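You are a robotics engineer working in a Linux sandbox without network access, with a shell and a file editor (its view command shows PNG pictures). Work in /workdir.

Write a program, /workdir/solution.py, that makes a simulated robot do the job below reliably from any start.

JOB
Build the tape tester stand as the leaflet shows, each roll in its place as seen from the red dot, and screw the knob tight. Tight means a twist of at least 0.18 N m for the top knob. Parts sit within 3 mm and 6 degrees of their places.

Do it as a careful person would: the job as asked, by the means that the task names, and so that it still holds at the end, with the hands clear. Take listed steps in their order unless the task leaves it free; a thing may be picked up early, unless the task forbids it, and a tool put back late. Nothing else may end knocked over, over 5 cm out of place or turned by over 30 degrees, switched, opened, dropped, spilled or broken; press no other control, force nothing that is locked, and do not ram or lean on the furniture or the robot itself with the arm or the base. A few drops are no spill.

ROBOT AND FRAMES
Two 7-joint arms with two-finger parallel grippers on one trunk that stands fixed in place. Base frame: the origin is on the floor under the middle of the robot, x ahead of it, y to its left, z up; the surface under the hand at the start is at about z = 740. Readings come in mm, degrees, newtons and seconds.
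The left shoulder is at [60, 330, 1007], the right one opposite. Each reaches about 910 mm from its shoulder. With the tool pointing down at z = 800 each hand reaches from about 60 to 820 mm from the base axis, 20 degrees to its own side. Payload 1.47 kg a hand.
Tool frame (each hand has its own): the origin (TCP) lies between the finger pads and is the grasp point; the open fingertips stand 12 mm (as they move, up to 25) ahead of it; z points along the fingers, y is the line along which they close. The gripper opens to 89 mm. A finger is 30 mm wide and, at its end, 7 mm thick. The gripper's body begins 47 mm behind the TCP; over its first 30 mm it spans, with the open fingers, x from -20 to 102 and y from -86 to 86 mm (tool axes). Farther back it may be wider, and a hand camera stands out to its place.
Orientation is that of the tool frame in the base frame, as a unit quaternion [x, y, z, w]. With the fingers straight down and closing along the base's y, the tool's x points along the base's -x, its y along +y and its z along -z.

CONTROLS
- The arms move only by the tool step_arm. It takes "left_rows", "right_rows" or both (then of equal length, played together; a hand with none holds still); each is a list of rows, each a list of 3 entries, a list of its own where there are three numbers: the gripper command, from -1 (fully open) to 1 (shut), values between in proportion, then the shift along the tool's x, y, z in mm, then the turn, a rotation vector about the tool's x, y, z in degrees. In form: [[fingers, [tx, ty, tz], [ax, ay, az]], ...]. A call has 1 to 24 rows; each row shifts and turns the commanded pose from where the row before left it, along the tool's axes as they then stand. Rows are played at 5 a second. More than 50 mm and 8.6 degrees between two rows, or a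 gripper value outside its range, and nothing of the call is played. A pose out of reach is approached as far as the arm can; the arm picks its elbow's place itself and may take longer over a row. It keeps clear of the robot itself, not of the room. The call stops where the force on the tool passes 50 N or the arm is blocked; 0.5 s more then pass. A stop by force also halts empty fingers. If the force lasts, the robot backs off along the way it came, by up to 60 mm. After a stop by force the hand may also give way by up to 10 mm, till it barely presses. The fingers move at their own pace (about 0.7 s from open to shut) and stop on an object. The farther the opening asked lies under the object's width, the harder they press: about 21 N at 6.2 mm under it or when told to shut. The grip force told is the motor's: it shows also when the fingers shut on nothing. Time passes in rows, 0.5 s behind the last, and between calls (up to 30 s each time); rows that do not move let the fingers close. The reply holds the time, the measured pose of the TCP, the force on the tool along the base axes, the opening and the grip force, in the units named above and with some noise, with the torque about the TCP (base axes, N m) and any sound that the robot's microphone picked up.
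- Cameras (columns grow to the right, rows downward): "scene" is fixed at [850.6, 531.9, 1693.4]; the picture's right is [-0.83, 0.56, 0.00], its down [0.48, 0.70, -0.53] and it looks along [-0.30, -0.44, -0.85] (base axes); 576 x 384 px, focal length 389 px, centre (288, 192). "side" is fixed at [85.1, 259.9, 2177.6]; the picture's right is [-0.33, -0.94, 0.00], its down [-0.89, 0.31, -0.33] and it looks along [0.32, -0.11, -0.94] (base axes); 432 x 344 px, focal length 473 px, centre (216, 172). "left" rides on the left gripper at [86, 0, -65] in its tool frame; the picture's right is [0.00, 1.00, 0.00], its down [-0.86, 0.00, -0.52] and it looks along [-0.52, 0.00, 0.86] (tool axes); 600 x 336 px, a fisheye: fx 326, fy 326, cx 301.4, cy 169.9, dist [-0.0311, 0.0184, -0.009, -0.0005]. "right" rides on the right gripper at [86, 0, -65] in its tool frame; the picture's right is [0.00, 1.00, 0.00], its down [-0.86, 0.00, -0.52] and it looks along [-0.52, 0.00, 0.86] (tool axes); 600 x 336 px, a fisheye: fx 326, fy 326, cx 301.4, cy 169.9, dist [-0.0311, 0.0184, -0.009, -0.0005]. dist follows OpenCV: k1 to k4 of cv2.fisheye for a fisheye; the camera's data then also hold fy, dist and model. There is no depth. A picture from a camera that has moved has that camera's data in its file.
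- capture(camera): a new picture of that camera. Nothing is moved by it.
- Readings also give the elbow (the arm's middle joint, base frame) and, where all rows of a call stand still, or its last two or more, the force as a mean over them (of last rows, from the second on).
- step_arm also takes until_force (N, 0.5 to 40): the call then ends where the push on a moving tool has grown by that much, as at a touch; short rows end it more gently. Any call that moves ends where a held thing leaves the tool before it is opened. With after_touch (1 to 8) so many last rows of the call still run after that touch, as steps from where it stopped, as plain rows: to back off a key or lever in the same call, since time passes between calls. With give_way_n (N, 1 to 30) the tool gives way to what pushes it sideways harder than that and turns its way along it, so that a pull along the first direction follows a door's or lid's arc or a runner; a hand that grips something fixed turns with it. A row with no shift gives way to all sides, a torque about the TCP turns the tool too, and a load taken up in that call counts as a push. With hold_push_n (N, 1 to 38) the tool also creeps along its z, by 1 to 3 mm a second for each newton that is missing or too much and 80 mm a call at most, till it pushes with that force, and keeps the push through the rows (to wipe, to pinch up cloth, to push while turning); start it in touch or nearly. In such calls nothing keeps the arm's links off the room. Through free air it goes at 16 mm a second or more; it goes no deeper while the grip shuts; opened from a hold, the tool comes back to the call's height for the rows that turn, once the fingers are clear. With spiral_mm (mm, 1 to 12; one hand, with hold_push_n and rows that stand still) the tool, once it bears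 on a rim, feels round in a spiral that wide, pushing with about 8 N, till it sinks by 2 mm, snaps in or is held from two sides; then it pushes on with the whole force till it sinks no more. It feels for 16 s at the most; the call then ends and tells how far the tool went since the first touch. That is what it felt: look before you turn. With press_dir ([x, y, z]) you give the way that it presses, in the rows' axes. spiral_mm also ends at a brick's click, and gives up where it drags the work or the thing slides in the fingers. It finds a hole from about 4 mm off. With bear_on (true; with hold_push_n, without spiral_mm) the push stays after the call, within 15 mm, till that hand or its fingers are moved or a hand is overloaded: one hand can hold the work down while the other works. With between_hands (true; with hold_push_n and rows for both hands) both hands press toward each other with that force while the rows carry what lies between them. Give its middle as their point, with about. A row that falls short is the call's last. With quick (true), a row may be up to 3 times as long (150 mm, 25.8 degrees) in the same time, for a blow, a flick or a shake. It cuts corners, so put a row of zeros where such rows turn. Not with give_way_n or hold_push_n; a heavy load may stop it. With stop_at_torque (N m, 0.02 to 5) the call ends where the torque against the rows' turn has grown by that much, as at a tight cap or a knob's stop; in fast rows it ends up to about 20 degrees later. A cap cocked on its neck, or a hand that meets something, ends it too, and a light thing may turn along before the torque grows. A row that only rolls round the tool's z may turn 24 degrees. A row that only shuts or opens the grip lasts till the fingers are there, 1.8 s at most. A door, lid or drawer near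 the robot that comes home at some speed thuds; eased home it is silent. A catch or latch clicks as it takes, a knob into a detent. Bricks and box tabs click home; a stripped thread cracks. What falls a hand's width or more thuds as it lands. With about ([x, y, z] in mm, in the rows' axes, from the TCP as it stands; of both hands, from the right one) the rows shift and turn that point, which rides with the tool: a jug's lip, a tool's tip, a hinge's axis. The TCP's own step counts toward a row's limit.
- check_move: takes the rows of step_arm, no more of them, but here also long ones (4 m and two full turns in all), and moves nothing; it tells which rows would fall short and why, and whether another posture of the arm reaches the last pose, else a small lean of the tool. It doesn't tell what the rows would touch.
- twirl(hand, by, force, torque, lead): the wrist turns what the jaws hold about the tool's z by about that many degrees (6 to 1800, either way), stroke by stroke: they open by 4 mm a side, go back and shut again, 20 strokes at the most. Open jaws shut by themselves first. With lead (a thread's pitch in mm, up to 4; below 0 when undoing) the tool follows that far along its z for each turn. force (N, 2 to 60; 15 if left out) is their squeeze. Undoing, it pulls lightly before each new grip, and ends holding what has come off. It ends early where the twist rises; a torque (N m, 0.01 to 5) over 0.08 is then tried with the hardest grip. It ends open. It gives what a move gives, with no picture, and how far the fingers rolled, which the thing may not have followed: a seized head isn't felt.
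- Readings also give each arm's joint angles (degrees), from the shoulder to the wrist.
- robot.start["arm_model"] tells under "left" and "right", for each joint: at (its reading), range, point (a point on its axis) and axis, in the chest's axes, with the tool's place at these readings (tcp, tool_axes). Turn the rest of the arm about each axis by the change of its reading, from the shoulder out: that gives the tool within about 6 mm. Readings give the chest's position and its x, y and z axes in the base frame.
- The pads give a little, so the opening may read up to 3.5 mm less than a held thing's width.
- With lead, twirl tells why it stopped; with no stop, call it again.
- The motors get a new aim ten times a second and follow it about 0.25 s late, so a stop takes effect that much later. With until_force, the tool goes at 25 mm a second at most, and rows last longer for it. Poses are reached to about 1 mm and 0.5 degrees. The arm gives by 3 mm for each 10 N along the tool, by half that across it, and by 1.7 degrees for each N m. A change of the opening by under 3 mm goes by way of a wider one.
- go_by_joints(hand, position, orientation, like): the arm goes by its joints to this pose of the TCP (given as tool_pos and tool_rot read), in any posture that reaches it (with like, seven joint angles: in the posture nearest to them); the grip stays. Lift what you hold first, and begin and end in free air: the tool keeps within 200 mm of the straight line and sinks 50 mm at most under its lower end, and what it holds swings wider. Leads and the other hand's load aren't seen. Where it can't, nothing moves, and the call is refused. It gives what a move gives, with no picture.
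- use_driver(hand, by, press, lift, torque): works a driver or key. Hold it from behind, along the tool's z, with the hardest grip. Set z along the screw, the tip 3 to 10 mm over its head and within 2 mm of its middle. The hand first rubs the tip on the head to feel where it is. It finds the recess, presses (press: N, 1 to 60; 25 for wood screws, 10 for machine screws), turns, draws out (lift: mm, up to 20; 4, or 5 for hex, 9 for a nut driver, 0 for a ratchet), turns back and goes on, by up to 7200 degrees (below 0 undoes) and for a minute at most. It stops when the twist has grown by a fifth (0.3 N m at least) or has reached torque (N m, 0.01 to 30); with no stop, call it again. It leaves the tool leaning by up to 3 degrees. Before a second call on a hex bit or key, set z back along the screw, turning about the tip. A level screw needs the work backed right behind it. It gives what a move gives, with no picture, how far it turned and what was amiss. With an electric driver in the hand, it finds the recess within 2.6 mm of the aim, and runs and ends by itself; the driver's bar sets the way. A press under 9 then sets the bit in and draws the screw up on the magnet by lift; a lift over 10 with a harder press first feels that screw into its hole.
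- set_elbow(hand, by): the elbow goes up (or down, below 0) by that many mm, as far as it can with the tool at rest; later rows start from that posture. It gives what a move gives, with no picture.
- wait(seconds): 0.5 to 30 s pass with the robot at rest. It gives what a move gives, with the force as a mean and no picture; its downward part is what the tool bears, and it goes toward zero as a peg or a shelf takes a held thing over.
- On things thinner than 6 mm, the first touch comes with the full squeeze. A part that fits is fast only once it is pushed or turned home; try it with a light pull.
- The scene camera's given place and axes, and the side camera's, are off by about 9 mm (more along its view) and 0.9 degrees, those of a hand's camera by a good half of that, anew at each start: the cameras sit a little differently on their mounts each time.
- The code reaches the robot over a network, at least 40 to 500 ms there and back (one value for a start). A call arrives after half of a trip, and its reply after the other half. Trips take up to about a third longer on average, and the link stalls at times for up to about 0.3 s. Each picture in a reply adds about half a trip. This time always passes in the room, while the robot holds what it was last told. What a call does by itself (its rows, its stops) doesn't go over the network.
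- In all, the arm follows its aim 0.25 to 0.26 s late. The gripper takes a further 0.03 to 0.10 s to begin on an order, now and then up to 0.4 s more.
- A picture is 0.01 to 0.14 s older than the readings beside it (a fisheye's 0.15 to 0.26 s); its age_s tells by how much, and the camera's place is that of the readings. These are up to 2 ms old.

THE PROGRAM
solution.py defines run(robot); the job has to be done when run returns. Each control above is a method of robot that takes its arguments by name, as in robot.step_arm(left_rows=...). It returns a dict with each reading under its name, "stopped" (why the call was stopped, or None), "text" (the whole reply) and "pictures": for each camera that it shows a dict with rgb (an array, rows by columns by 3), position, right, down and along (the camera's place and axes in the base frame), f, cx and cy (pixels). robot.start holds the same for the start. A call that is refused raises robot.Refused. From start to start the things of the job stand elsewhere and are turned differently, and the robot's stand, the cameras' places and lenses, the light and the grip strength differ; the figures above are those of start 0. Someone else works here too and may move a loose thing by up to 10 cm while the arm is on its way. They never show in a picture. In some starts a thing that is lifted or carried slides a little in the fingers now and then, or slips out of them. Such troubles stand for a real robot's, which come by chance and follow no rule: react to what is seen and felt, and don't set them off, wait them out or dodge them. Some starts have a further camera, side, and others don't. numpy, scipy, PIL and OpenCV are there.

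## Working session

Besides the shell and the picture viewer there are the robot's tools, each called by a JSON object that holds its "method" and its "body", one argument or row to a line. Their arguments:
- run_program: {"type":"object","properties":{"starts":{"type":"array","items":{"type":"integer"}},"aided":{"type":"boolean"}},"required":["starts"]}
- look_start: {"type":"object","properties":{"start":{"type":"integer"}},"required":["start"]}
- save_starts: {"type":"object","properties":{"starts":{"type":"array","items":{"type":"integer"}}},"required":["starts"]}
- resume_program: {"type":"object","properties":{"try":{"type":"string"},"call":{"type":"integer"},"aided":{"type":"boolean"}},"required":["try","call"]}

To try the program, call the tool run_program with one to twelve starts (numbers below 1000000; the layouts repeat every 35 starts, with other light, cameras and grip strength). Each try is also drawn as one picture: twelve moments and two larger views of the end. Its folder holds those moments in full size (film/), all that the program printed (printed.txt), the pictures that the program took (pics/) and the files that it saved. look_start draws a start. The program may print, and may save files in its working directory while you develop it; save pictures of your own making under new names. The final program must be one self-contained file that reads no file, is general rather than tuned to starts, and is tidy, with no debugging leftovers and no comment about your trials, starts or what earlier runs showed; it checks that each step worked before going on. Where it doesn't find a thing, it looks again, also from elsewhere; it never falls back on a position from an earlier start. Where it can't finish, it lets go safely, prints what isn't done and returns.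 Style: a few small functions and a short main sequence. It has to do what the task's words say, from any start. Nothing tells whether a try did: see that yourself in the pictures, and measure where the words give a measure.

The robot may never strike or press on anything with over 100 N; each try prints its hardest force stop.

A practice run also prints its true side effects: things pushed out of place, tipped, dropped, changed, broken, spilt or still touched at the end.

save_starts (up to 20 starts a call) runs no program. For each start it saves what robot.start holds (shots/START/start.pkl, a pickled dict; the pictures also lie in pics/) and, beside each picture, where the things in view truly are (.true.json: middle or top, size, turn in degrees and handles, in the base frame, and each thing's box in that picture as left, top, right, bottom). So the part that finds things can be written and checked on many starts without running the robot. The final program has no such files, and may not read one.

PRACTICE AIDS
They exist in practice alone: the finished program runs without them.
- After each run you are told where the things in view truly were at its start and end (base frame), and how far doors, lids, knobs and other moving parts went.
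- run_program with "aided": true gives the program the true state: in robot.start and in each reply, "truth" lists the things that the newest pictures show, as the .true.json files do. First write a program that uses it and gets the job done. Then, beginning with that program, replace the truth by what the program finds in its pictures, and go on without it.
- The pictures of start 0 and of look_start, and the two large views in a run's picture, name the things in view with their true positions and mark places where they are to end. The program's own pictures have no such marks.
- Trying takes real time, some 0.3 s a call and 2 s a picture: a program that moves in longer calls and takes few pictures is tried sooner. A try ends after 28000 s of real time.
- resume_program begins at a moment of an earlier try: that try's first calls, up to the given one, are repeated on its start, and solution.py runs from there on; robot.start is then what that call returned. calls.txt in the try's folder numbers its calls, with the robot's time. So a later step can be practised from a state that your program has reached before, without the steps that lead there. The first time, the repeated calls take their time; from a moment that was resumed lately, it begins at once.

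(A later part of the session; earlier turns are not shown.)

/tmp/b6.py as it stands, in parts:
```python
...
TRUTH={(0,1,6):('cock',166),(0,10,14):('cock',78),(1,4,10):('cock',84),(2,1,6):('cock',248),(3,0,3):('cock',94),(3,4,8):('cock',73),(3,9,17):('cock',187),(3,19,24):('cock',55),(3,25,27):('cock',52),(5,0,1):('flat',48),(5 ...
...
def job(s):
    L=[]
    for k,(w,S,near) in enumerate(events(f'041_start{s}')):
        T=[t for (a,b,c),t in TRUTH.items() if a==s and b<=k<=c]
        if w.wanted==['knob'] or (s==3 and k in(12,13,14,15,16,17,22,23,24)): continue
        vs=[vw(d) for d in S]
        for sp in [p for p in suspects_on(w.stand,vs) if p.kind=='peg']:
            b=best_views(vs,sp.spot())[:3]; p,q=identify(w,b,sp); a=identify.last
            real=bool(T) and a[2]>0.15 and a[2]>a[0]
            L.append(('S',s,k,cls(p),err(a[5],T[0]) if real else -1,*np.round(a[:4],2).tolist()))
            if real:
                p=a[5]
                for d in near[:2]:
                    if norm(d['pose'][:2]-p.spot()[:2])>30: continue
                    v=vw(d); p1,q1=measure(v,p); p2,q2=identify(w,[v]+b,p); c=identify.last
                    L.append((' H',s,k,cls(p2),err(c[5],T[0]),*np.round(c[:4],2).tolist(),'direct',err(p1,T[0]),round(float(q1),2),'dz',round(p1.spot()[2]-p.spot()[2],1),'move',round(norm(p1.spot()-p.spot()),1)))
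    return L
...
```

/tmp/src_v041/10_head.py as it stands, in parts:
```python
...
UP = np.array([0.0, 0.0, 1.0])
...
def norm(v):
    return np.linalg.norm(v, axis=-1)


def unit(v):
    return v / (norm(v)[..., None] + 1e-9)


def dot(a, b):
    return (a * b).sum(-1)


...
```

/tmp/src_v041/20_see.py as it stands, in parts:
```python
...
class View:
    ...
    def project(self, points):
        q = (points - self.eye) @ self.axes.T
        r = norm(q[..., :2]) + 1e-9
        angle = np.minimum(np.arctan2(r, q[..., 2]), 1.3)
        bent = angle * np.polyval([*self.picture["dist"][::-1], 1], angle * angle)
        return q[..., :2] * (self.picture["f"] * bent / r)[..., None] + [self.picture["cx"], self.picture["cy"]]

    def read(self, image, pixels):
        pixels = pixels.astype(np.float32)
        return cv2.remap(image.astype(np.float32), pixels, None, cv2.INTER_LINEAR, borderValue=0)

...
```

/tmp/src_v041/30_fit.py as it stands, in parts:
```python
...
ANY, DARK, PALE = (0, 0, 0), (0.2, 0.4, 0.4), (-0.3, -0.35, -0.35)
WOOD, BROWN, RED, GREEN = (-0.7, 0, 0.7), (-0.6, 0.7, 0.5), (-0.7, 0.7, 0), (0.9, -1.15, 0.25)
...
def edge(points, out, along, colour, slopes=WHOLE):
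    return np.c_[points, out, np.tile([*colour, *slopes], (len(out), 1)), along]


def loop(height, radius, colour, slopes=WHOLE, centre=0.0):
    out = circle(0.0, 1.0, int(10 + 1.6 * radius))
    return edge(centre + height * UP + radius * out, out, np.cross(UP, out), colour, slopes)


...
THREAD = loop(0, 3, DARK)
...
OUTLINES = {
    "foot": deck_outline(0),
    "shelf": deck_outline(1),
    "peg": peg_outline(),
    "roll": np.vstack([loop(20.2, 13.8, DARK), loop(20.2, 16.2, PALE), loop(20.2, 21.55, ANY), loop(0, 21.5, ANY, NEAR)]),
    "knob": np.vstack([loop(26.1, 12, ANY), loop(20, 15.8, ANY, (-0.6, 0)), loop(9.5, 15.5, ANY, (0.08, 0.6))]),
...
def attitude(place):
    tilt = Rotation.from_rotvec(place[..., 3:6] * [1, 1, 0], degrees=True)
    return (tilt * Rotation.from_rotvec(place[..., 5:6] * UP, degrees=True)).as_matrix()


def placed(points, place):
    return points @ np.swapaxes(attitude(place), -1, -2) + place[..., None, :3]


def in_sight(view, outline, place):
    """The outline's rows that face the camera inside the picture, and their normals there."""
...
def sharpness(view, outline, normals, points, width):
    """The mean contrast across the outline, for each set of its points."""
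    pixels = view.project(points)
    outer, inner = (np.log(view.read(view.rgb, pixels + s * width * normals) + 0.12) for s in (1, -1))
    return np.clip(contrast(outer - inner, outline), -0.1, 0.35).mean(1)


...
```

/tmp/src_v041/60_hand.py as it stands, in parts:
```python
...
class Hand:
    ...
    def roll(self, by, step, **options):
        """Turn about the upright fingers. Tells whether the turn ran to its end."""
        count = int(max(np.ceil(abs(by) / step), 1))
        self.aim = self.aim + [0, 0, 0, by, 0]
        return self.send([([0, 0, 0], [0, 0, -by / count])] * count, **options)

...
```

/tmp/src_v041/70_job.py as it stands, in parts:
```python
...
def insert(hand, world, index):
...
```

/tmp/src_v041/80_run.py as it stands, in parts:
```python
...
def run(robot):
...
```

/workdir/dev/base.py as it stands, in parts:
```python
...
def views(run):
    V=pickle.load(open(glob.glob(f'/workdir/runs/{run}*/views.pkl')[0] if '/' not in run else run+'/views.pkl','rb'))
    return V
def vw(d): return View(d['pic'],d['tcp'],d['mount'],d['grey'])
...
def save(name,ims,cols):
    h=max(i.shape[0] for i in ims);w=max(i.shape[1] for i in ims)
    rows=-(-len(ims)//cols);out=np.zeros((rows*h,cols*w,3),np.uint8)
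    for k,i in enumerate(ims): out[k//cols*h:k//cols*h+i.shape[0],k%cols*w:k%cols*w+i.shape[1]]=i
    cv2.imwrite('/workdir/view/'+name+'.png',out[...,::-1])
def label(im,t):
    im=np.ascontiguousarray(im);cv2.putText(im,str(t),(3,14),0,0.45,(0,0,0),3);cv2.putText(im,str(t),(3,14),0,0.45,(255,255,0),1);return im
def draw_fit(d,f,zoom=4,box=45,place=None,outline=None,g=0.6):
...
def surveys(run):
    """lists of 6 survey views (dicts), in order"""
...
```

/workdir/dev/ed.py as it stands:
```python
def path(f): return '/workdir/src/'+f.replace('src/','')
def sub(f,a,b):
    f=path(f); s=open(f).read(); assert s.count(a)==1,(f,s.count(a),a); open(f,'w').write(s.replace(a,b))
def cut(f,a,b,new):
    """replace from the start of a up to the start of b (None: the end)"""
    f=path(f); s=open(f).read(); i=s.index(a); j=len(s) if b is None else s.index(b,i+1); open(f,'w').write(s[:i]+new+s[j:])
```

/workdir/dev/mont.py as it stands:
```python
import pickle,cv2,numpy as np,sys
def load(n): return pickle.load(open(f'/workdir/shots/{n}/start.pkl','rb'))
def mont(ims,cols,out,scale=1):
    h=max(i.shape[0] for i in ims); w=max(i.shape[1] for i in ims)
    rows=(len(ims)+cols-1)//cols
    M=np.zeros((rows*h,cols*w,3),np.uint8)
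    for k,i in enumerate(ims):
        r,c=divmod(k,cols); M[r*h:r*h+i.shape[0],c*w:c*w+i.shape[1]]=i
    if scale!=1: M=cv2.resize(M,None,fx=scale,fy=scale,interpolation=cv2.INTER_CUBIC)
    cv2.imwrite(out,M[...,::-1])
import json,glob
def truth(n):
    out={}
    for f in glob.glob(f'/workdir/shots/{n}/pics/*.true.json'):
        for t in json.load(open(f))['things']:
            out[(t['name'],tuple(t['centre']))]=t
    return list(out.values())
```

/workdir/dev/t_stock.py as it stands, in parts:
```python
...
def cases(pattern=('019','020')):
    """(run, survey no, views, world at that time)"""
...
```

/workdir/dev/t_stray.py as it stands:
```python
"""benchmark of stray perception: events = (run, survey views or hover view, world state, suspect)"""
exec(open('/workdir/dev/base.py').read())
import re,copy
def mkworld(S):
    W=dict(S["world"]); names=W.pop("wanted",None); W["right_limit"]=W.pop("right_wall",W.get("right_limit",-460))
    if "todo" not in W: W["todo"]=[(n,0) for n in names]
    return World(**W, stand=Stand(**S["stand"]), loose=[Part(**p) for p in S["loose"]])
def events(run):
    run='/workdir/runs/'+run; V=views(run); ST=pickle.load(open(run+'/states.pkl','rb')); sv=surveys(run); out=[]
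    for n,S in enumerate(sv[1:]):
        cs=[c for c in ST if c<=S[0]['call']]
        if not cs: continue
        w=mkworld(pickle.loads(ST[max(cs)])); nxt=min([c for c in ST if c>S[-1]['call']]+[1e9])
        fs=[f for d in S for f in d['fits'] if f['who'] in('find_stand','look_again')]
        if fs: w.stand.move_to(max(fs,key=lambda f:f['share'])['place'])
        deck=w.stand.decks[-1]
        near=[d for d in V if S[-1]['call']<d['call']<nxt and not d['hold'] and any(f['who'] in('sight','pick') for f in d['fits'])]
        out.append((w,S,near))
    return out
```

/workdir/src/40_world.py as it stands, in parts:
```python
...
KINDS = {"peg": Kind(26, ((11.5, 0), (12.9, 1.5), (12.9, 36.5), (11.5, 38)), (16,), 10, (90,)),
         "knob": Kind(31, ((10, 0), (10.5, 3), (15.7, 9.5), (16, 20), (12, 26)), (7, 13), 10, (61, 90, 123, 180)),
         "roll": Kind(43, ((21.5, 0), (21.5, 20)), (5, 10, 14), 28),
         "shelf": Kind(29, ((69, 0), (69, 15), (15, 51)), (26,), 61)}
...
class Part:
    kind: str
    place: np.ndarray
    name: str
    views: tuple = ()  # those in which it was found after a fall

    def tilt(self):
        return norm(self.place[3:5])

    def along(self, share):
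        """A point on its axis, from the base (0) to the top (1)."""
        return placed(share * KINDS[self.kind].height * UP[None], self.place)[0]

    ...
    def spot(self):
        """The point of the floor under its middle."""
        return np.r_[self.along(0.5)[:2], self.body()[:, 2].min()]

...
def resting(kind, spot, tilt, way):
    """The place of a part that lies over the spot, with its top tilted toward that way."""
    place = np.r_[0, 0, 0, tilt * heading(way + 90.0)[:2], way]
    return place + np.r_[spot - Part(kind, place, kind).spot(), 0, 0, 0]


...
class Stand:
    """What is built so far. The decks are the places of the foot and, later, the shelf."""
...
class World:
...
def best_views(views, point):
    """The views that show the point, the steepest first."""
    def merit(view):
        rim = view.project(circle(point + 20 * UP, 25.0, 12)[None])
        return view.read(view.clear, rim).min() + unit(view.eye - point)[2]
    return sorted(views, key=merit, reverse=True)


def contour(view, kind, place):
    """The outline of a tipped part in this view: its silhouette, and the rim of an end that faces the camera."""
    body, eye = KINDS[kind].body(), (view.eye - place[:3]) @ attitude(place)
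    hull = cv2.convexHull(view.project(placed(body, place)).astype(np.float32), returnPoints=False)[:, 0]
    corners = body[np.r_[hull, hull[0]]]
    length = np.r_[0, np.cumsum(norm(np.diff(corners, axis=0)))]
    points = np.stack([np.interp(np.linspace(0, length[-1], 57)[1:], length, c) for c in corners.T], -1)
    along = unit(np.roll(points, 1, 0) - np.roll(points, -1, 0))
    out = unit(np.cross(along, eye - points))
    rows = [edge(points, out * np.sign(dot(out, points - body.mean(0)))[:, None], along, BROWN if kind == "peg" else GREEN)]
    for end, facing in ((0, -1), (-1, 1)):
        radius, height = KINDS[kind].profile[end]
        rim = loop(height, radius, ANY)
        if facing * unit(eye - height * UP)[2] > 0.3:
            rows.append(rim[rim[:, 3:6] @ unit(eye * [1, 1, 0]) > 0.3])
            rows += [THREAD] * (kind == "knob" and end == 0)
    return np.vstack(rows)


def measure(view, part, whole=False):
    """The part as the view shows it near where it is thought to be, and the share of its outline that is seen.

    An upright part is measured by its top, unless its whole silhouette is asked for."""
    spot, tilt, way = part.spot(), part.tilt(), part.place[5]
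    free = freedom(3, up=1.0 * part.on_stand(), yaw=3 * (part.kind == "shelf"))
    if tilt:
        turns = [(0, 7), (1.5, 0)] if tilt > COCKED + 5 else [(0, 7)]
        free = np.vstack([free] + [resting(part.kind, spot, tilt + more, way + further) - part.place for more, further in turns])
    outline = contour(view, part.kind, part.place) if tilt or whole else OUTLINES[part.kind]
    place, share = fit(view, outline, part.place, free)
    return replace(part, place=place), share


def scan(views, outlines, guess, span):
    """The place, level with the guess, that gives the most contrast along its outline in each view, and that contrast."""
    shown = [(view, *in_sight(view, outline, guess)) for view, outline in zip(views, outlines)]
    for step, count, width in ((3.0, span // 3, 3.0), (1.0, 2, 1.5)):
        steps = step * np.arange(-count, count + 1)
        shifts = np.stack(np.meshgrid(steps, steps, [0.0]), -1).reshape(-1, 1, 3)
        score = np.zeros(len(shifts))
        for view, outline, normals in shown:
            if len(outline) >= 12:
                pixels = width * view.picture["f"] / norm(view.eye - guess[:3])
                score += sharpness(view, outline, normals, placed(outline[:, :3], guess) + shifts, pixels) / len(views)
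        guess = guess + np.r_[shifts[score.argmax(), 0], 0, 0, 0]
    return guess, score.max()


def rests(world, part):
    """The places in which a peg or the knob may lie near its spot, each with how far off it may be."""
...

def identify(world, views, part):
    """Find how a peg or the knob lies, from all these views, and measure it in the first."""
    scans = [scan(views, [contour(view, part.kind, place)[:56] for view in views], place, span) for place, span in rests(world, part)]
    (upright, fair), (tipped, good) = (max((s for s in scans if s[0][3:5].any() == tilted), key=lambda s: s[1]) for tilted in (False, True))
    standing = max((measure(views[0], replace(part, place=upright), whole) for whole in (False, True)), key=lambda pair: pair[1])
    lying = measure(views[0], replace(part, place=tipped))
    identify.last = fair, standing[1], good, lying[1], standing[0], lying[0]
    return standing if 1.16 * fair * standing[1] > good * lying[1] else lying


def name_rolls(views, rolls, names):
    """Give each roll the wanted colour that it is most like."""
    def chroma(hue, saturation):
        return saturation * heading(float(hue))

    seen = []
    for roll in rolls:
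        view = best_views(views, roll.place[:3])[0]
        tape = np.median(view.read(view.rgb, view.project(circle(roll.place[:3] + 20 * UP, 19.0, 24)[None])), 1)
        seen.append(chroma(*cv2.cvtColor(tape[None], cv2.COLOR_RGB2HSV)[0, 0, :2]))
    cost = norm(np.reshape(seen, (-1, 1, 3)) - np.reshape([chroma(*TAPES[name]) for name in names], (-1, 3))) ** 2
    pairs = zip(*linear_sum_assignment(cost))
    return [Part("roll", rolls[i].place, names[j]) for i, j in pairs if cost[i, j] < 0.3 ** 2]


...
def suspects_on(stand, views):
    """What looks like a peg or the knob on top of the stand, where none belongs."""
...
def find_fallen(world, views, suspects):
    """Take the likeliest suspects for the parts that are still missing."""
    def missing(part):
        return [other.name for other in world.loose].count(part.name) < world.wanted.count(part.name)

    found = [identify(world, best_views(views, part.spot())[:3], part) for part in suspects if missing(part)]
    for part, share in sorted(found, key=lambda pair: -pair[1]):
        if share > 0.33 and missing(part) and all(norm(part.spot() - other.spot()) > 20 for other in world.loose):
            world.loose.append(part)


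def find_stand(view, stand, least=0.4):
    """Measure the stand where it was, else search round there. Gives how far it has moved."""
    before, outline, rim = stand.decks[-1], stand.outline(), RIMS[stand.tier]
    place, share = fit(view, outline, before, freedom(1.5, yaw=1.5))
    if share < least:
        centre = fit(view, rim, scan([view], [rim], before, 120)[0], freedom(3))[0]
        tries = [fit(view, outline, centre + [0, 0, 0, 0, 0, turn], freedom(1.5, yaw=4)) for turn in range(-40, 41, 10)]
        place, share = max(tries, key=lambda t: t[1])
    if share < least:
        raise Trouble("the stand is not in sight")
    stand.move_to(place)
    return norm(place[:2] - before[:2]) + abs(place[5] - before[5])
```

```bash
cd /workdir && python - <<'E'
import sys; sys.path.insert(0,'/workdir/dev')
from ed import *
cut('40_world.py',"def identify(world","def name_rolls",'''def identify(world, views, part):
    """Find from all these views how a peg or the knob lies, and measure it in the first.

    Gives the part, the share of its outline that is seen, and the contrast along its silhouette."""
    scans = [scan(views, [silhouette(view, part.kind, place) for view in views], place, span) for place, span in rests(world, part)]
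    found = []
    for tipped, whole, odds in ((False, False, 1.2), (False, True, 1.2), (True, True, 1.0)):
        place, score = max((pair for pair in scans if pair[0][3:5].any() == tipped), key=lambda pair: pair[1])
        seen, share = measure(views[0], replace(part, place=place), whole)
        found.append((odds * share * score ** 2, seen, share, score))
    identify.last = found
    return max(found, key=lambda entry: entry[0])[1:]


''')
cut('40_world.py',"def contour(view","def measure",'''def silhouette(view, kind, place):
    body, eye = KINDS[kind].body(), (view.eye - place[:3]) @ attitude(place)
    hull = cv2.convexHull(view.project(placed(body, place)).astype(np.float32), returnPoints=False)[:, 0]
    corners = body[np.r_[hull, hull[0]]]
    length = np.r_[0, np.cumsum(norm(np.diff(corners, axis=0)))]
    points = np.stack([np.interp(np.linspace(0, length[-1], 57)[1:], length, c) for c in corners.T], -1)
    along = unit(np.roll(points, 1, 0) - np.roll(points, -1, 0))
    out = unit(np.cross(along, eye - points))
    return edge(points, out * np.sign(dot(out, points - body.mean(0)))[:, None], along, BROWN if kind == "peg" else GREEN)


def contour(view, kind, place):
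    """The outline of a tipped part in this view: its silhouette, and the rim of an end that faces the camera."""
    rows, eye = [silhouette(view, kind, place)], (view.eye - place[:3]) @ attitude(place)
    for end, facing in ((0, -1), (-1, 1)):
        radius, height = KINDS[kind].profile[end]
        rim = loop(height, radius, ANY)
        if facing * unit(eye - height * UP)[2] > 0.3:
            rows.append(rim[rim[:, 3:6] @ unit(eye * [1, 1, 0]) > 0.3])
            rows += [THREAD] * (kind == "knob" and end == 0)
    return np.vstack(rows)


''')
cut('40_world.py',"    found = [identify(world, best_views","def find_stand",'''    suspects = [replace(part, views=best_views(views, part.spot())[:3]) for part in suspects if missing(part)]
    for part, _, score in sorted((identify(world, part.views, part) for part in suspects), key=lambda found: -found[2]):
        if score > 0.145 and missing(part) and all(norm(part.spot() - other.spot()) > 20 for other in world.loose):
            world.loose.append(part)


''')
sub('40_world.py',"views: tuple = ()  # those in which it was found after a fall","views: list = ()  # those in which it was found after a fall")
E
cat > /tmp/b9.py <<'E'
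exec(open('/workdir/dev/t_stray.py').read())
from multiprocessing import Pool
import types
OLD=types.ModuleType('old'); sys.modules['old']=OLD
for f in sorted(glob.glob('/tmp/src_v041/[0-8]*.py')): exec(compile(open(f).read(),f,'exec'),OLD.__dict__)
def oworld(w): return OLD.World(OLD.Stand(w.stand.decks,w.stand.pegs,w.stand.rolls),w.todo,[],w.trays,w.leaflet,w.back)
def desc(p): return f"{p.spot().round().astype(int)} t{p.tilt():.0f} w{p.place[5]%360:.0f}"
def job(run):
    V=views(run); ST=pickle.load(open(run+'/states.pkl','rb')); L=[]; ims=[]; n=0
    sv={d['call']:S for S in surveys(run) for d in S}
    for i,d in enumerate(V):
        cs=[c for c in ST if c<=d['call']]
        if not cs or not any(f['who']=='identify' for f in d['fits']): continue
        try: w=mkworld(pickle.loads(ST[max(cs)]))
        except Exception as e: continue
        fs=[f for f in d['fits'] if f['who']=='identify']
        for f in fs[::3]:
            kind='knob' if len(f['outline'])==len(OUTLINES['knob']) else 'peg'
            sp=f['guess'][:3]
            if sp[2]>750 or n>7: continue
            n+=1
            vs=best_views([vw(e) for e in sv[d['call']]],sp)[:3] if d['call'] in sv else [vw(d)]
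            part=Part(kind,np.r_[sp,0,0,0],kind)
            po,qo=OLD.identify(oworld(w),vs,OLD.Part(kind,part.place,kind)); p,q,sc=identify(w,vs,part)
            same=(attitude(po.place)[:,2]@attitude(p.place)[:,2]>0.97 or kind=='peg' and attitude(po.place)[:,2]@attitude(p.place)[:,2]<-0.97) and norm(po.spot()-p.spot())<4
            L.append((run[14:],i,kind,len(vs),same,desc(po),round(float(qo),2),desc(p),round(float(q),2),round(float(sc),2),[round(float(1000*x[0])) for x in identify.last]))
            if not same or sc<0.17:
                dd=dict(pic=vs[0].picture,tcp=vs[0].tcp,mount=d['mount'],grey=d['grey']) if len(vs)==1 else [e for e in sv[d['call']] if e['pic'] is vs[0].picture][0]
                z,b=(2,55) if len(vs)==1 else (4,27)
                ims.append(label(draw_fit(dd,None,z,b,p.place,contour(vs[0],kind,p.place)),f"{run[14:17]}_{run[23:]} v{i} o{po.tilt():.0f} n{p.tilt():.0f} {sc:.2f}"))
    return L,ims
runs=[r for r in sorted(glob.glob('/workdir/runs/0[234]*')) if r[14:17]>='024' and r[14:17] not in('032',) and glob.glob(r+'/views.pkl')]
with Pool(2) as P: RR=P.map(job,runs,chunksize=1)
R=sum((r[0] for r in RR),[]); pickle.dump(R,open('/tmp/b9.pkl','wb')); save('a',sum((r[1] for r in RR),[]),8)
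print(len(R),sum(r[4] for r in R))
for r in R:
    if not r[4] or r[9]<0.17: print(*r)
E
time python /tmp/b9.py
```

```text
90 57
024_start12 6 peg 1 False [754  60 740] t0 w0 0.33 [751  56 740] t0 w0 0.33 0.06 [2, 1, 1]
025_start12 10 knob 3 True [754  59 740] t60 w245 0.82 [754  59 740] t60 w245 0.82 0.16 [12, 14, 22]
025_start12 12 peg 1 False [741  34 740] t56 w255 0.25 [756  52 740] t91 w226 0.16 0.06 [1, 0, 1]
025_start12 13 peg 1 False [777  63 740] t56 w14 0.26 [757  52 740] t0 w0 0.27 0.04 [1, 0, 0]
025_start12 14 knob 1 False [754  58 740] t59 w243 0.82 [754  58 740] t0 w0 0.5 0.23 [18, 31, 23]
025_start12 21 peg 1 False [754  89 740] t60 w42 0.24 [758  58 740] t0 w0 0.26 0.05 [1, 0, 1]
025_start12 29 peg 1 False [755  89 740] t59 w46 0.27 [764  84 739] t93 w98 0.12 0.07 [0, 0, 1]
025_start12 30 knob 1 False [753  58 740] t59 w245 0.93 [754  58 740] t0 w0 0.51 0.22 [18, 31, 22]
026_start12 6 knob 1 False [753  58 740] t124 w29 0.41 [754  59 740] t125 w223 0.46 0.17 [9, 7, 13]
026_start12 7 knob 1 False [754  58 740] t58 w246 0.89 [754  59 740] t0 w0 0.51 0.22 [17, 31, 23]
027_start12 6 knob 1 False [753  58 740] t63 w245 0.61 [753  58 740] t122 w225 0.44 0.17 [9, 9, 13]
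027_start12 7 knob 1 False [753  58 740] t61 w244 0.88 [754  59 740] t0 w0 0.5 0.22 [18, 30, 27]
027_start12 15 knob 1 False [419  18 740] t92 w211 0.64 [417  16 740] t0 w0 0.47 0.17 [16, 11, 12]
028_start14 97 knob 1 False [ 753 -122  740] t0 w0 0.59 [ 753 -122  740] t190 w31 0.6 0.21 [18, 20, 27]
028_start18 62 peg 1 False [498 393 740] t60 w251 0.24 [494 392 739] t91 w244 0.2 0.07 [0, 0, 1]
028_start19 114 knob 3 False [914 561 740] t60 w88 0.45 [913 562 739] t130 w21 0.28 0.02 [0, 0, 0]
028_start19 115 knob 3 False [ 833 -133  740] t180 w165 0.84 [ 833 -132  740] t0 w0 0.7 0.13 [11, 14, 14]
028_start19 118 knob 1 False [ 419 -118  740] t93 w191 0.6 [ 416 -119  740] t0 w0 0.42 0.15 [12, 9, 11]
028_start20 38 peg 1 False [599 435 740] t56 w257 0.09 [601 440 740] t90 w301 0.05 0.04 [0, 0, 0]
028_start21 22 peg 1 False [669 333 740] t55 w313 0.19 [672 334 740] t90 w280 0.11 0.05 [0, 0, 0]
030_start32 109 knob 1 False [799 -58 740] t0 w0 0.66 [799 -58 740] t191 w28 0.73 0.2 [20, 22, 28]
030_start33 12 peg 1 False [626 205 744] t56 w67 0.16 [618 218 744] t0 w0 0.07 0.04 [0, 0, 0]
030_start34 21 peg 1 False [609 357 744] t54 w333 0.3 [610 353 742] t93 w144 0.25 0.07 [1, 1, 1]
030_start36 69 peg 1 False [583 317 740] t55 w12 0.25 [603 340 740] t91 w359 0.3 0.05 [0, 0, 1]
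030_start40 108 knob 1 True [739  55 740] t0 w0 0.64 [739  55 740] t0 w0 0.64 0.16 [18, 19, 18]
030_start41 83 peg 1 False [678  -8 740] t0 w0 0.17 [668 -25 740] t90 w127 0.11 0.06 [0, 0, 0]
030_start42 116 knob 1 False [363 -67 740] t182 w172 0.93 [363 -67 740] t0 w0 0.81 0.34 [83, 112, 107]
030_start42 119 knob 1 False [ 419 -141  740] t91 w160 0.81 [ 422 -143  740] t0 w0 0.51 0.27 [45, 41, 40]
030_start42 128 knob 1 False [ 419 -141  740] t91 w159 0.94 [ 421 -142  740] t0 w0 0.54 0.27 [46, 43, 42]
030_start42 136 knob 1 False [ 417 -141  740] t93 w160 0.78 [ 414 -140  740] t0 w0 0.47 0.18 [18, 18, 15]
030_start43 31 peg 1 False [784 453 740] t55 w130 0.09 [790 428 740] t0 w0 0.01 0.04 [0, 0, 0]
034_start46 62 peg 1 True [375 264 739] t89 w106 0.21 [375 264 739] t89 w106 0.21 0.09 [0, 0, 2]
034_start47 21 peg 1 False [653  76 740] t56 w229 0.18 [656  72 740] t90 w194 0.12 0.06 [0, 0, 0]
034_start48 101 peg 1 True [428 -79 740] t0 w0 0.54 [428 -79 740] t0 w0 0.54 0.06 [2, 1, 1]
034_start49 57 peg 1 False [471 177 740] t55 w167 0.21 [490 128 740] t90 w272 0.21 0.05 [0, 0, 1]
034_start54 32 peg 1 False [766 -37 740] t55 w241 0.15 [782 -38 740] t0 w0 0.0 0.03 [0, 0, 0]
039_start58 69 peg 1 True [598 354 740] t91 w157 0.21 [598 355 740] t91 w156 0.21 0.08 [0, 0, 1]
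041_start1 225 peg 1 True [428 -49 740] t0 w0 0.5 [428 -49 740] t0 w0 0.5 0.07 [3, 1, 1]
041_start10 24 peg 1 False [560 133 740] t54 w153 0.19 [561 137 740] t90 w191 0.11 0.05 [0, 0, 0]
real	0m50.745s
user	1m34.320s
sys	0m3.643s
```

```bash
cd /workdir && cat > /tmp/c1.py <<'E'
"""cache labelled identify cases"""
exec(open('/tmp/b6.py').read().split('def job')[0])
import types
OLD=types.ModuleType('old'); sys.modules['old']=OLD
for f in sorted(glob.glob('/tmp/src_v041/[0-8]*.py')): exec(compile(open(f).read(),f,'exec'),OLD.__dict__)
def oworld(w): return OLD.World(OLD.Stand(w.stand.decks,w.stand.pegs,w.stand.rolls),w.todo,[],w.trays,w.leaflet,w.back)
def slim(d): return {k:d[k] for k in('pic','tcp','mount','grey')}
def wd(w): return dict(decks=w.stand.decks,trays=w.trays)
def table(run):
    V=views(run); ST=pickle.load(open(run+'/states.pkl','rb')); C=[]; n=0
    sv={d['call']:S for S in surveys(run) for d in S}; last=None
    for i,d in enumerate(V):
        cs=[c for c in ST if c<=d['call']]
        if not cs: continue
        for f in [f for f in d['fits'] if f['who']=='identify'][::3]:
            w=mkworld(pickle.loads(ST[max(cs)]))
            kind='knob' if len(f['outline'])==len(OUTLINES['knob']) else 'peg'; sp=f['guess'][:3]
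            if sp[2]>750 or (n>5 and kind=='peg') or n>14 or sp[0]>900: continue
            n+=1
            if d['call'] in sv:
                S=sv[d['call']]; vs=[vw(e) for e in S]; ds=[S[vs.index(v)] for v in best_views(vs,sp)[:3]]; last=(sp,ds,max(cs)); prev=[]
            else: ds=[d]; prev=last[1] if last and last[2]==max(cs) and norm(last[0]-sp)<10 else []
            po,qo=OLD.identify(oworld(w),[vw(e) for e in ds],OLD.Part(kind,np.r_[sp,0,0,0],kind))
            C.append(dict(tag=f"{run[14:17]}_{run[23:]} v{i}",kind=kind,ds=[slim(e) for e in ds+prev],w=wd(w),spot=sp,truth=po.place if qo>0.55 else None,qo=qo,group='table'+str(len(ds))))
    return C
def stand(s):
    C=[]
    for k,(w,S,near) in enumerate(events(f'041_start{s}')):
        T=[t for (a,b,c),t in TRUTH.items() if a==s and b<=k<=c]
        if w.wanted==['knob'] or (s==3 and k in(12,13,14,15,16,17,22,23,24)) or (s in(0,2,7,8) and k in(4,5,6,7,8)) or (s in (5,9) and k>9): continue
        vs=[vw(d) for d in S]
        for sp in [p for p in suspects_on(w.stand,vs) if p.kind=='peg']:
            b=best_views(vs,sp.spot())[:3]; p,q,sc=identify(w,b,sp); ds=[slim(S[vs.index(v)]) for v in b]; t=None
            if sc>0.145 or s==8:
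                a=identify.last
                if a[0][3]>a[2][3]: t=np.zeros(6)
                elif T: t=resting('peg',sp.spot(),{'cock':45,'flat':90}[T[0][0]],T[0][1])
                else: continue
            C.append(dict(tag=f"{s} s{k}",kind='peg',ds=ds,w=wd(w),spot=sp.spot(),truth=t,group='stand3' if t is not None else 'hole'))
            for d in near[:1]:
                if t is not None and norm(d['pose'][:2]-p.spot()[:2])<30: C.append({**C[-1],'ds':[slim(d)]+ds,'group':'stand1','spot':p.spot()})
    return C
runs=[r for r in sorted(glob.glob('/workdir/runs/0[234]*')) if r[14:17]>='024' and r[14:17] not in('032',) and glob.glob(r+'/views.pkl')]
with Pool(2) as P: C=sum(P.map(table,runs,chunksize=1),[])+sum(P.map(stand,range(12),chunksize=1),[])
pickle.dump(C,open('/tmp/cases.pkl','wb'))
import collections; print(collections.Counter((c['kind'],c['group'],c['truth'] is not None) for c in C))
E
time python /tmp/c1.py
```

```text
Counter({('peg', 'stand3', True): 72, ('knob', 'table1', True): 61, ('peg', 'stand1', True): 37, ('peg', 'table1', False): 20, ('peg', 'hole', False): 19, ('peg', 'table1', True): 9, ('knob', 'table3', True): 3, ('knob', 'table1', False): 1, ('peg', 'table3', True): 1})
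real	1m20.763s
user	2m32.683s
sys	0m3.530s
```

```bash
cd /workdir && cat > /tmp/c2.py <<'E'
exec(open('/workdir/dev/base.py').read())
from multiprocessing import Pool
C=pickle.load(open('/tmp/cases.pkl','rb'))
def scan2(views,outlines,guess,span,stages):
    shown=[(view,*in_sight(view,outline,guess)) for view,outline in zip(views,outlines)]; res=[]
    for step,count,width in stages:
        count=span//3 if count is None else count
        steps=step*np.arange(-count,count+1); shifts=np.stack(np.meshgrid(steps,steps,[0.0]),-1).reshape(-1,1,3); score=np.zeros(len(shifts))
        for view,outline,normals in shown:
            if len(outline)>=12:
                px=width*326/norm(view.eye-guess[:3]) if width>0 else -width
                score+=sharpness(view,outline,normals,placed(outline[:,:3],guess)+shifts,px)/len(views)
        guess=guess+np.r_[shifts[score.argmax(),0],0,0,0]
    return guess,score.max()
VAR={'mm':((3.,None,3.),(1.,2,1.5)),'px':((3.,None,-5.),(1.,2,-2.)),'px3':((3.,None,-5.),(1.,2,-2.),(0.35,2,-1.2))}
def job(c):
    w=World(Stand(c['w']['decks']),[],trays=c['w']['trays']); vs=[vw(d) for d in c['ds']]; part=Part(c['kind'],np.r_[c['spot'],0,0,0],c['kind']); out={}
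    R=[(pl,sp) for pl,sp in rests(w,part) if not(c['kind']=='peg' and sp and pl[5]>=180)]
    O=[[(silhouette if c['kind']=='peg' else contour)(v,c['kind'],pl) for v in vs] for pl,sp in R]
    for name,st in VAR.items():
        scans=[scan2(vs,o,pl,sp,st) for o,(pl,sp) in zip(O,R)]; f=[]
        for tipped,whole in ((False,False),(False,True),(True,True)):
            pl,sc=max((p for p in scans if p[0][3:5].any()==tipped),key=lambda p:p[1]); seen,q=measure(vs[0],replace(part,place=pl),whole); f.append((seen.place,q,sc))
        out[name]=f
    return out
with Pool(2) as P: R=P.map(job,C,chunksize=4)
pickle.dump(R,open('/tmp/c2.pkl','wb'))
E
time python /tmp/c2.py; cat > /tmp/c3.py <<'E'
exec(open('/workdir/dev/base.py').read())
import collections
C=pickle.load(open('/tmp/cases.pkl','rb')); R=pickle.load(open('/tmp/c2.pkl','rb'))
def ok(c,pl):
    d=attitude(pl)[:,2]@attitude(c['truth'])[:,2]; return (abs(d) if c['kind']=='peg' else d)>0.95
for name in R[0]:
    for ex,odds in product((1,2,3),(1.0,1.16,1.35)):
        bad=collections.Counter(); tags=[]
        for c,r in zip(C,R):
            if c['truth'] is None: continue
            f=r[name]; k=np.argmax([o*q*max(s,0)**ex for o,(p,q,s) in zip((odds,odds,1),f)])
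            if not ok(c,f[k][0]): bad[c['kind']+c['group']]+=1; tags.append(c['tag'])
        print(name,ex,odds,dict(bad),[t for t in tags if 'v' in t][:6])
    for g in sorted({(c['kind'],c['group'],c['truth'] is not None) for c in C}):
        sc=sorted(round(float(max(x[2] for x in r[name])),2) for c,r in zip(C,R) if (c['kind'],c['group'],c['truth'] is not None)==g); print('   ',g,sc[:4],sc[-4:])
E
python /tmp/c3.py
```

```text
mm 1 1.0 {'knobtable1': 20, 'pegstand3': 4, 'pegstand1': 5} ['024_12 v8', '027_12 v6', '028_12 v111', '028_14 v99', '028_18 v104', '028_19 v108']
mm 1 1.16 {'knobtable1': 6, 'pegstand3': 5, 'pegstand1': 5} ['027_12 v6', '030_39 v129', '030_42 v115', '030_42 v116', '030_42 v119', '030_42 v137']
mm 1 1.35 {'knobtable1': 6, 'pegstand3': 8, 'pegstand1': 6} ['027_12 v6', '027_12 v13', '030_42 v115', '030_42 v116', '030_42 v119', '030_42 v137']
mm 2 1.0 {'knobtable1': 25, 'pegstand3': 4, 'pegstand1': 5} ['024_12 v8', '027_12 v6', '028_12 v111', '028_14 v99', '028_18 v104', '028_19 v108']
mm 2 1.16 {'knobtable1': 14, 'pegstand3': 4, 'pegstand1': 5} ['024_12 v8', '027_12 v6', '028_12 v111', '028_14 v99', '028_19 v108', '028_31 v108']
mm 2 1.35 {'knobtable1': 4, 'pegstand3': 5, 'pegstand1': 5} ['027_12 v6', '030_42 v116', '030_42 v119', '030_42 v137']
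mm 3 1.0 {'knobtable1': 27, 'pegstand3': 4, 'pegstand1': 5} ['024_12 v8', '027_12 v6', '028_12 v111', '028_14 v99', '028_18 v104', '028_19 v108']
mm 3 1.16 {'knobtable1': 22, 'pegstand3': 4, 'pegstand1': 5} ['024_12 v8', '027_12 v6', '028_12 v111', '028_14 v99', '028_18 v104', '028_19 v108']
mm 3 1.35 {'knobtable1': 9, 'pegstand3': 4, 'pegstand1': 5} ['027_12 v6', '028_31 v108', '030_33 v105', '030_35 v107', '030_38 v99', '030_39 v129']
    ('knob', 'table1', False) [0.16] [0.16]
    ('knob', 'table1', True) [0.16, 0.16, 0.17, 0.18] [0.28, 0.28, 0.35, 0.35]
    ('knob', 'table3', True) [0.16, 0.16, 0.19] [0.16, 0.16, 0.19]
    ('peg', 'hole', False) [0.09, 0.09, 0.09, 0.1] [0.13, 0.14, 0.14, 0.14]
    ('peg', 'stand1', True) [0.2, 0.21, 0.21, 0.22] [0.3, 0.3, 0.31, 0.32]
    ('peg', 'stand3', True) [0.14, 0.16, 0.16, 0.18] [0.31, 0.31, 0.31, 0.32]
    ('peg', 'table1', False) [0.03, 0.04, 0.04, 0.05] [0.07, 0.08, 0.08, 0.09]
    ('peg', 'table1', True) [0.17, 0.23, 0.24, 0.25] [0.29, 0.29, 0.3, 0.35]
    ('peg', 'table3', True) [0.22] [0.22]
px 1 1.0 {'knobtable1': 3, 'knobtable3': 1, 'pegstand3': 4, 'pegstand1': 1} ['027_12 v6', '028_19 v108', '028_19 v115', '030_39 v129']
px 1 1.16 {'knobtable1': 2, 'knobtable3': 1, 'pegstand3': 6, 'pegstand1': 2} ['027_12 v6', '028_19 v115', '030_42 v116']
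px 1 1.35 {'knobtable1': 5, 'knobtable3': 1, 'pegstand3': 8, 'pegstand1': 2} ['027_12 v6', '027_12 v12', '028_19 v115', '028_19 v116', '030_42 v115', '030_42 v116']
px 2 1.0 {'knobtable1': 4, 'knobtable3': 1, 'pegstand3': 4, 'pegstand1': 1} ['027_12 v6', '028_19 v108', '028_19 v115', '030_35 v107', '030_39 v129']
px 2 1.16 {'knobtable1': 1, 'knobtable3': 1, 'pegstand3': 4, 'pegstand1': 1} ['027_12 v6', '028_19 v115']
px 2 1.35 {'knobtable1': 4, 'knobtable3': 1, 'pegstand3': 4, 'pegstand1': 1} ['027_12 v6', '027_12 v12', '028_19 v115', '028_19 v116', '030_42 v116']
px 3 1.0 {'knobtable1': 7, 'knobtable3': 1, 'pegstand3': 4, 'pegstand1': 1} ['024_12 v8', '027_12 v6', '028_19 v108', '028_19 v115', '028_28 v97', '030_35 v107']
px 3 1.16 {'knobtable1': 2, 'knobtable3': 1, 'pegstand3': 4, 'pegstand1': 1} ['027_12 v6', '028_19 v115', '030_35 v107']
px 3 1.35 {'knobtable1': 4, 'knobtable3': 1, 'pegstand3': 4, 'pegstand1': 1} ['027_12 v6', '027_12 v12', '028_19 v115', '028_19 v116', '030_42 v116']
    ('knob', 'table1', False) [0.13] [0.13]
    ('knob', 'table1', True) [0.13, 0.13, 0.14, 0.15] [0.24, 0.24, 0.3, 0.31]
    ('knob', 'table3', True) [0.25, 0.27, 0.27] [0.25, 0.27, 0.27]
    ('peg', 'hole', False) [0.11, 0.11, 0.11, 0.12] [0.18, 0.18, 0.18, 0.19]
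    ('peg', 'stand1', True) [0.24, 0.24, 0.24, 0.25] [0.32, 0.32, 0.33, 0.33]
    ('peg', 'stand3', True) [0.2, 0.21, 0.21, 0.22] [0.34, 0.34, 0.34, 0.35]
    ('peg', 'table1', False) [0.02, 0.03, 0.03, 0.03] [0.06, 0.07, 0.08, 0.09]
    ('peg', 'table1', True) [0.14, 0.18, 0.21, 0.22] [0.25, 0.26, 0.28, 0.35]
    ('peg', 'table3', True) [0.23] [0.23]
px3 1 1.0 {'pegstand3': 5, 'pegstand1': 3} []
px3 1 1.16 {'pegstand3': 5, 'pegstand1': 3} []
px3 1 1.35 {'knobtable1': 3, 'pegstand3': 9, 'pegstand1': 3} ['026_12 v12', '030_42 v115', '030_42 v116']
px3 2 1.0 {'knobtable1': 2, 'pegstand3': 5, 'pegstand1': 3} ['030_33 v105', '030_35 v107']
px3 2 1.16 {'pegstand3': 5, 'pegstand1': 3} []
px3 2 1.35 {'pegstand3': 5, 'pegstand1': 3} []
px3 3 1.0 {'knobtable1': 4, 'pegstand3': 5, 'pegstand1': 3} ['028_20 v115', '028_28 v97', '030_33 v105', '030_35 v107']
px3 3 1.16 {'pegstand3': 5, 'pegstand1': 3} []
px3 3 1.35 {'pegstand3': 5, 'pegstand1': 3} []
    ('knob', 'table1', False) [0.09] [0.09]
    ('knob', 'table1', True) [0.09, 0.09, 0.09, 0.1] [0.18, 0.2, 0.24, 0.25]
    ('knob', 'table3', True) [0.2, 0.2, 0.2] [0.2, 0.2, 0.2]
    ('peg', 'hole', False) [0.1, 0.1, 0.1, 0.1] [0.14, 0.15, 0.15, 0.16]
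    ('peg', 'stand1', True) [0.19, 0.19, 0.2, 0.2] [0.29, 0.29, 0.3, 0.31]
    ('peg', 'stand3', True) [0.16, 0.16, 0.16, 0.17] [0.31, 0.32, 0.32, 0.33]
    ('peg', 'table1', False) [0.02, 0.02, 0.02, 0.03] [0.06, 0.06, 0.08, 0.08]
    ('peg', 'table1', True) [0.1, 0.13, 0.14, 0.15] [0.18, 0.19, 0.26, 0.34]
    ('peg', 'table3', True) [0.23] [0.23]
real	2m34.309s
user	5m3.621s
sys	0m0.400s
```

```bash
cd /workdir && python - <<'E'
import sys; sys.path.insert(0,'/workdir/dev')
from ed import *
cut('40_world.py',"def silhouette(view","def measure",'''def contour(view, kind, place):
    """The silhouette of a peg or the knob in this view, and the rim of a knob's end that faces the camera."""
    body, eye = KINDS[kind].body(), (view.eye - place[:3]) @ attitude(place)
    hull = cv2.convexHull(view.project(placed(body, place)).astype(np.float32), returnPoints=False)[:, 0]
    corners = body[np.r_[hull, hull[0]]]
    length = np.r_[0, np.cumsum(norm(np.diff(corners, axis=0)))]
    points = np.stack([np.interp(np.linspace(0, length[-1], 57)[1:], length, c) for c in corners.T], -1)
    along = unit(np.roll(points, 1, 0) - np.roll(points, -1, 0))
    out = unit(np.cross(along, eye - points))
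    rows = [edge(points, out * np.sign(dot(out, points - body.mean(0)))[:, None], along, BROWN if kind == "peg" else GREEN)]
    for end, facing in ((0, -1), (-1, 1)):
        radius, height = KINDS[kind].profile[end]
        if kind == "knob" and facing * unit(eye - height * UP)[2] > 0.3:
            rim = loop(height, radius, ANY)
            rows += [rim[rim[:, 3:6] @ unit(eye * [1, 1, 0]) > 0.3]] + [THREAD] * (end == 0)
    return np.vstack(rows)


''')
cut('40_world.py',"    for step, count, width in ((3.0, span","        guess = guess + np.r_[shifts",'''    shown = [entry for entry in shown if len(entry[1]) >= 12]
    for step, count, width in ((3.0, span // 3, 5.0), (1.0, 2, 2.0), (0.35, 2, 1.2)):
        steps = step * np.arange(-count, count + 1)
        shifts = np.stack(np.meshgrid(steps, steps, [0.0]), -1).reshape(-1, 1, 3)
        score = np.zeros(len(shifts))
        for view, outline, normals in shown:
            score += sharpness(view, outline, normals, placed(outline[:, :3], guess) + shifts, width) / len(views)
''')
sub('40_world.py',"[silhouette(view, part.kind, place) for view in views]","[contour(view, part.kind, place) for view in views]")
sub('40_world.py',"((False, False, 1.2), (False, True, 1.2), (True, True, 1.0))","((False, False, 1.25), (False, True, 1.25), (True, True, 1.0))")
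sub('40_world.py',"if score > 0.145 and","if score > 0.13 and")
E
cat > /tmp/c4.py <<'E'
exec(open('/workdir/dev/base.py').read())
from multiprocessing import Pool
import collections
C=pickle.load(open('/tmp/cases.pkl','rb'))
def ok(c,pl):
    d=attitude(pl)[:,2]@attitude(c['truth'])[:,2]; return (abs(d) if c['kind']=='peg' else d)>0.95
def job(c):
    w=World(Stand(c['w']['decks']),[],trays=c['w']['trays']); vs=[vw(d) for d in c['ds']]; t=time.time()
    p,q,s=identify(w,vs,Part(c['kind'],np.r_[c['spot'],0,0,0],c['kind'])); return p.place,q,s,time.time()-t
with Pool(2) as P: R=P.map(job,C,chunksize=4)
print([(c['tag'],c['group'],round(norm(r[0][3:5]))) for c,r in zip(C,R) if c['truth'] is not None and not ok(c,r[0])],max(r[3] for r in R))
for g in sorted({(c['kind'],c['group'],c['truth'] is not None) for c in C}):
    for k,n in ((2,'score'),(1,'share')):
        sc=sorted(round(float(r[k]),2) for c,r in zip(C,R) if (c['kind'],c['group'],c['truth'] is not None)==g); print('   ',g,n,sc[:5],sc[-4:])
E
time python /tmp/c4.py
```

```text
[('0 s1', 'stand3', 46), ('0 s3', 'stand3', 45), ('0 s3', 'stand1', 45), ('0 s10', 'stand3', 89), ('0 s13', 'stand3', 89), ('5 s0', 'stand3', 46), ('5 s1', 'stand1', 45), ('6 s3', 'stand1', 45)] 2.3428657054901123
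    ('knob', 'table1', False) score [0.09] [0.09]
    ('knob', 'table1', False) share [0.39] [0.39]
    ('knob', 'table1', True) score [0.09, 0.09, 0.09, 0.1, 0.1] [0.18, 0.2, 0.24, 0.25]
    ('knob', 'table1', True) share [0.56, 0.57, 0.59, 0.6, 0.6] [0.89, 0.9, 0.93, 0.94]
    ('knob', 'table3', True) score [0.2, 0.2, 0.2] [0.2, 0.2, 0.2]
    ('knob', 'table3', True) share [0.82, 0.82, 0.96] [0.82, 0.82, 0.96]
    ('peg', 'hole', False) score [0.08, 0.08, 0.09, 0.1, 0.11] [0.14, 0.15, 0.15, 0.16]
    ('peg', 'hole', False) share [0.46, 0.46, 0.46, 0.59, 0.59] [0.86, 0.88, 0.95, 1.0]
    ('peg', 'stand1', True) score [0.19, 0.19, 0.2, 0.2, 0.21] [0.29, 0.29, 0.3, 0.31]
    ('peg', 'stand1', True) share [0.36, 0.46, 0.48, 0.5, 0.52] [1.0, 1.0, 1.0, 1.0]
    ('peg', 'stand3', True) score [0.16, 0.16, 0.16, 0.17, 0.2] [0.31, 0.32, 0.32, 0.33]
    ('peg', 'stand3', True) share [0.32, 0.38, 0.5, 0.59, 0.64] [1.0, 1.0, 1.0, 1.0]
    ('peg', 'table1', False) score [0.02, 0.02, 0.02, 0.03, 0.03] [0.06, 0.06, 0.08, 0.08]
    ('peg', 'table1', False) share [0.0, 0.02, 0.07, 0.11, 0.12] [0.29, 0.29, 0.5, 0.54]
    ('peg', 'table1', True) score [0.1, 0.13, 0.14, 0.15, 0.15] [0.18, 0.19, 0.26, 0.34]
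    ('peg', 'table1', True) share [0.56, 0.56, 0.57, 0.59, 0.59] [0.61, 0.74, 0.89, 1.0]
    ('peg', 'table3', True) score [0.23] [0.23]
    ('peg', 'table3', True) share [1.0] [1.0]
real	1m34.654s
user	3m5.420s
sys	0m0.622s
```

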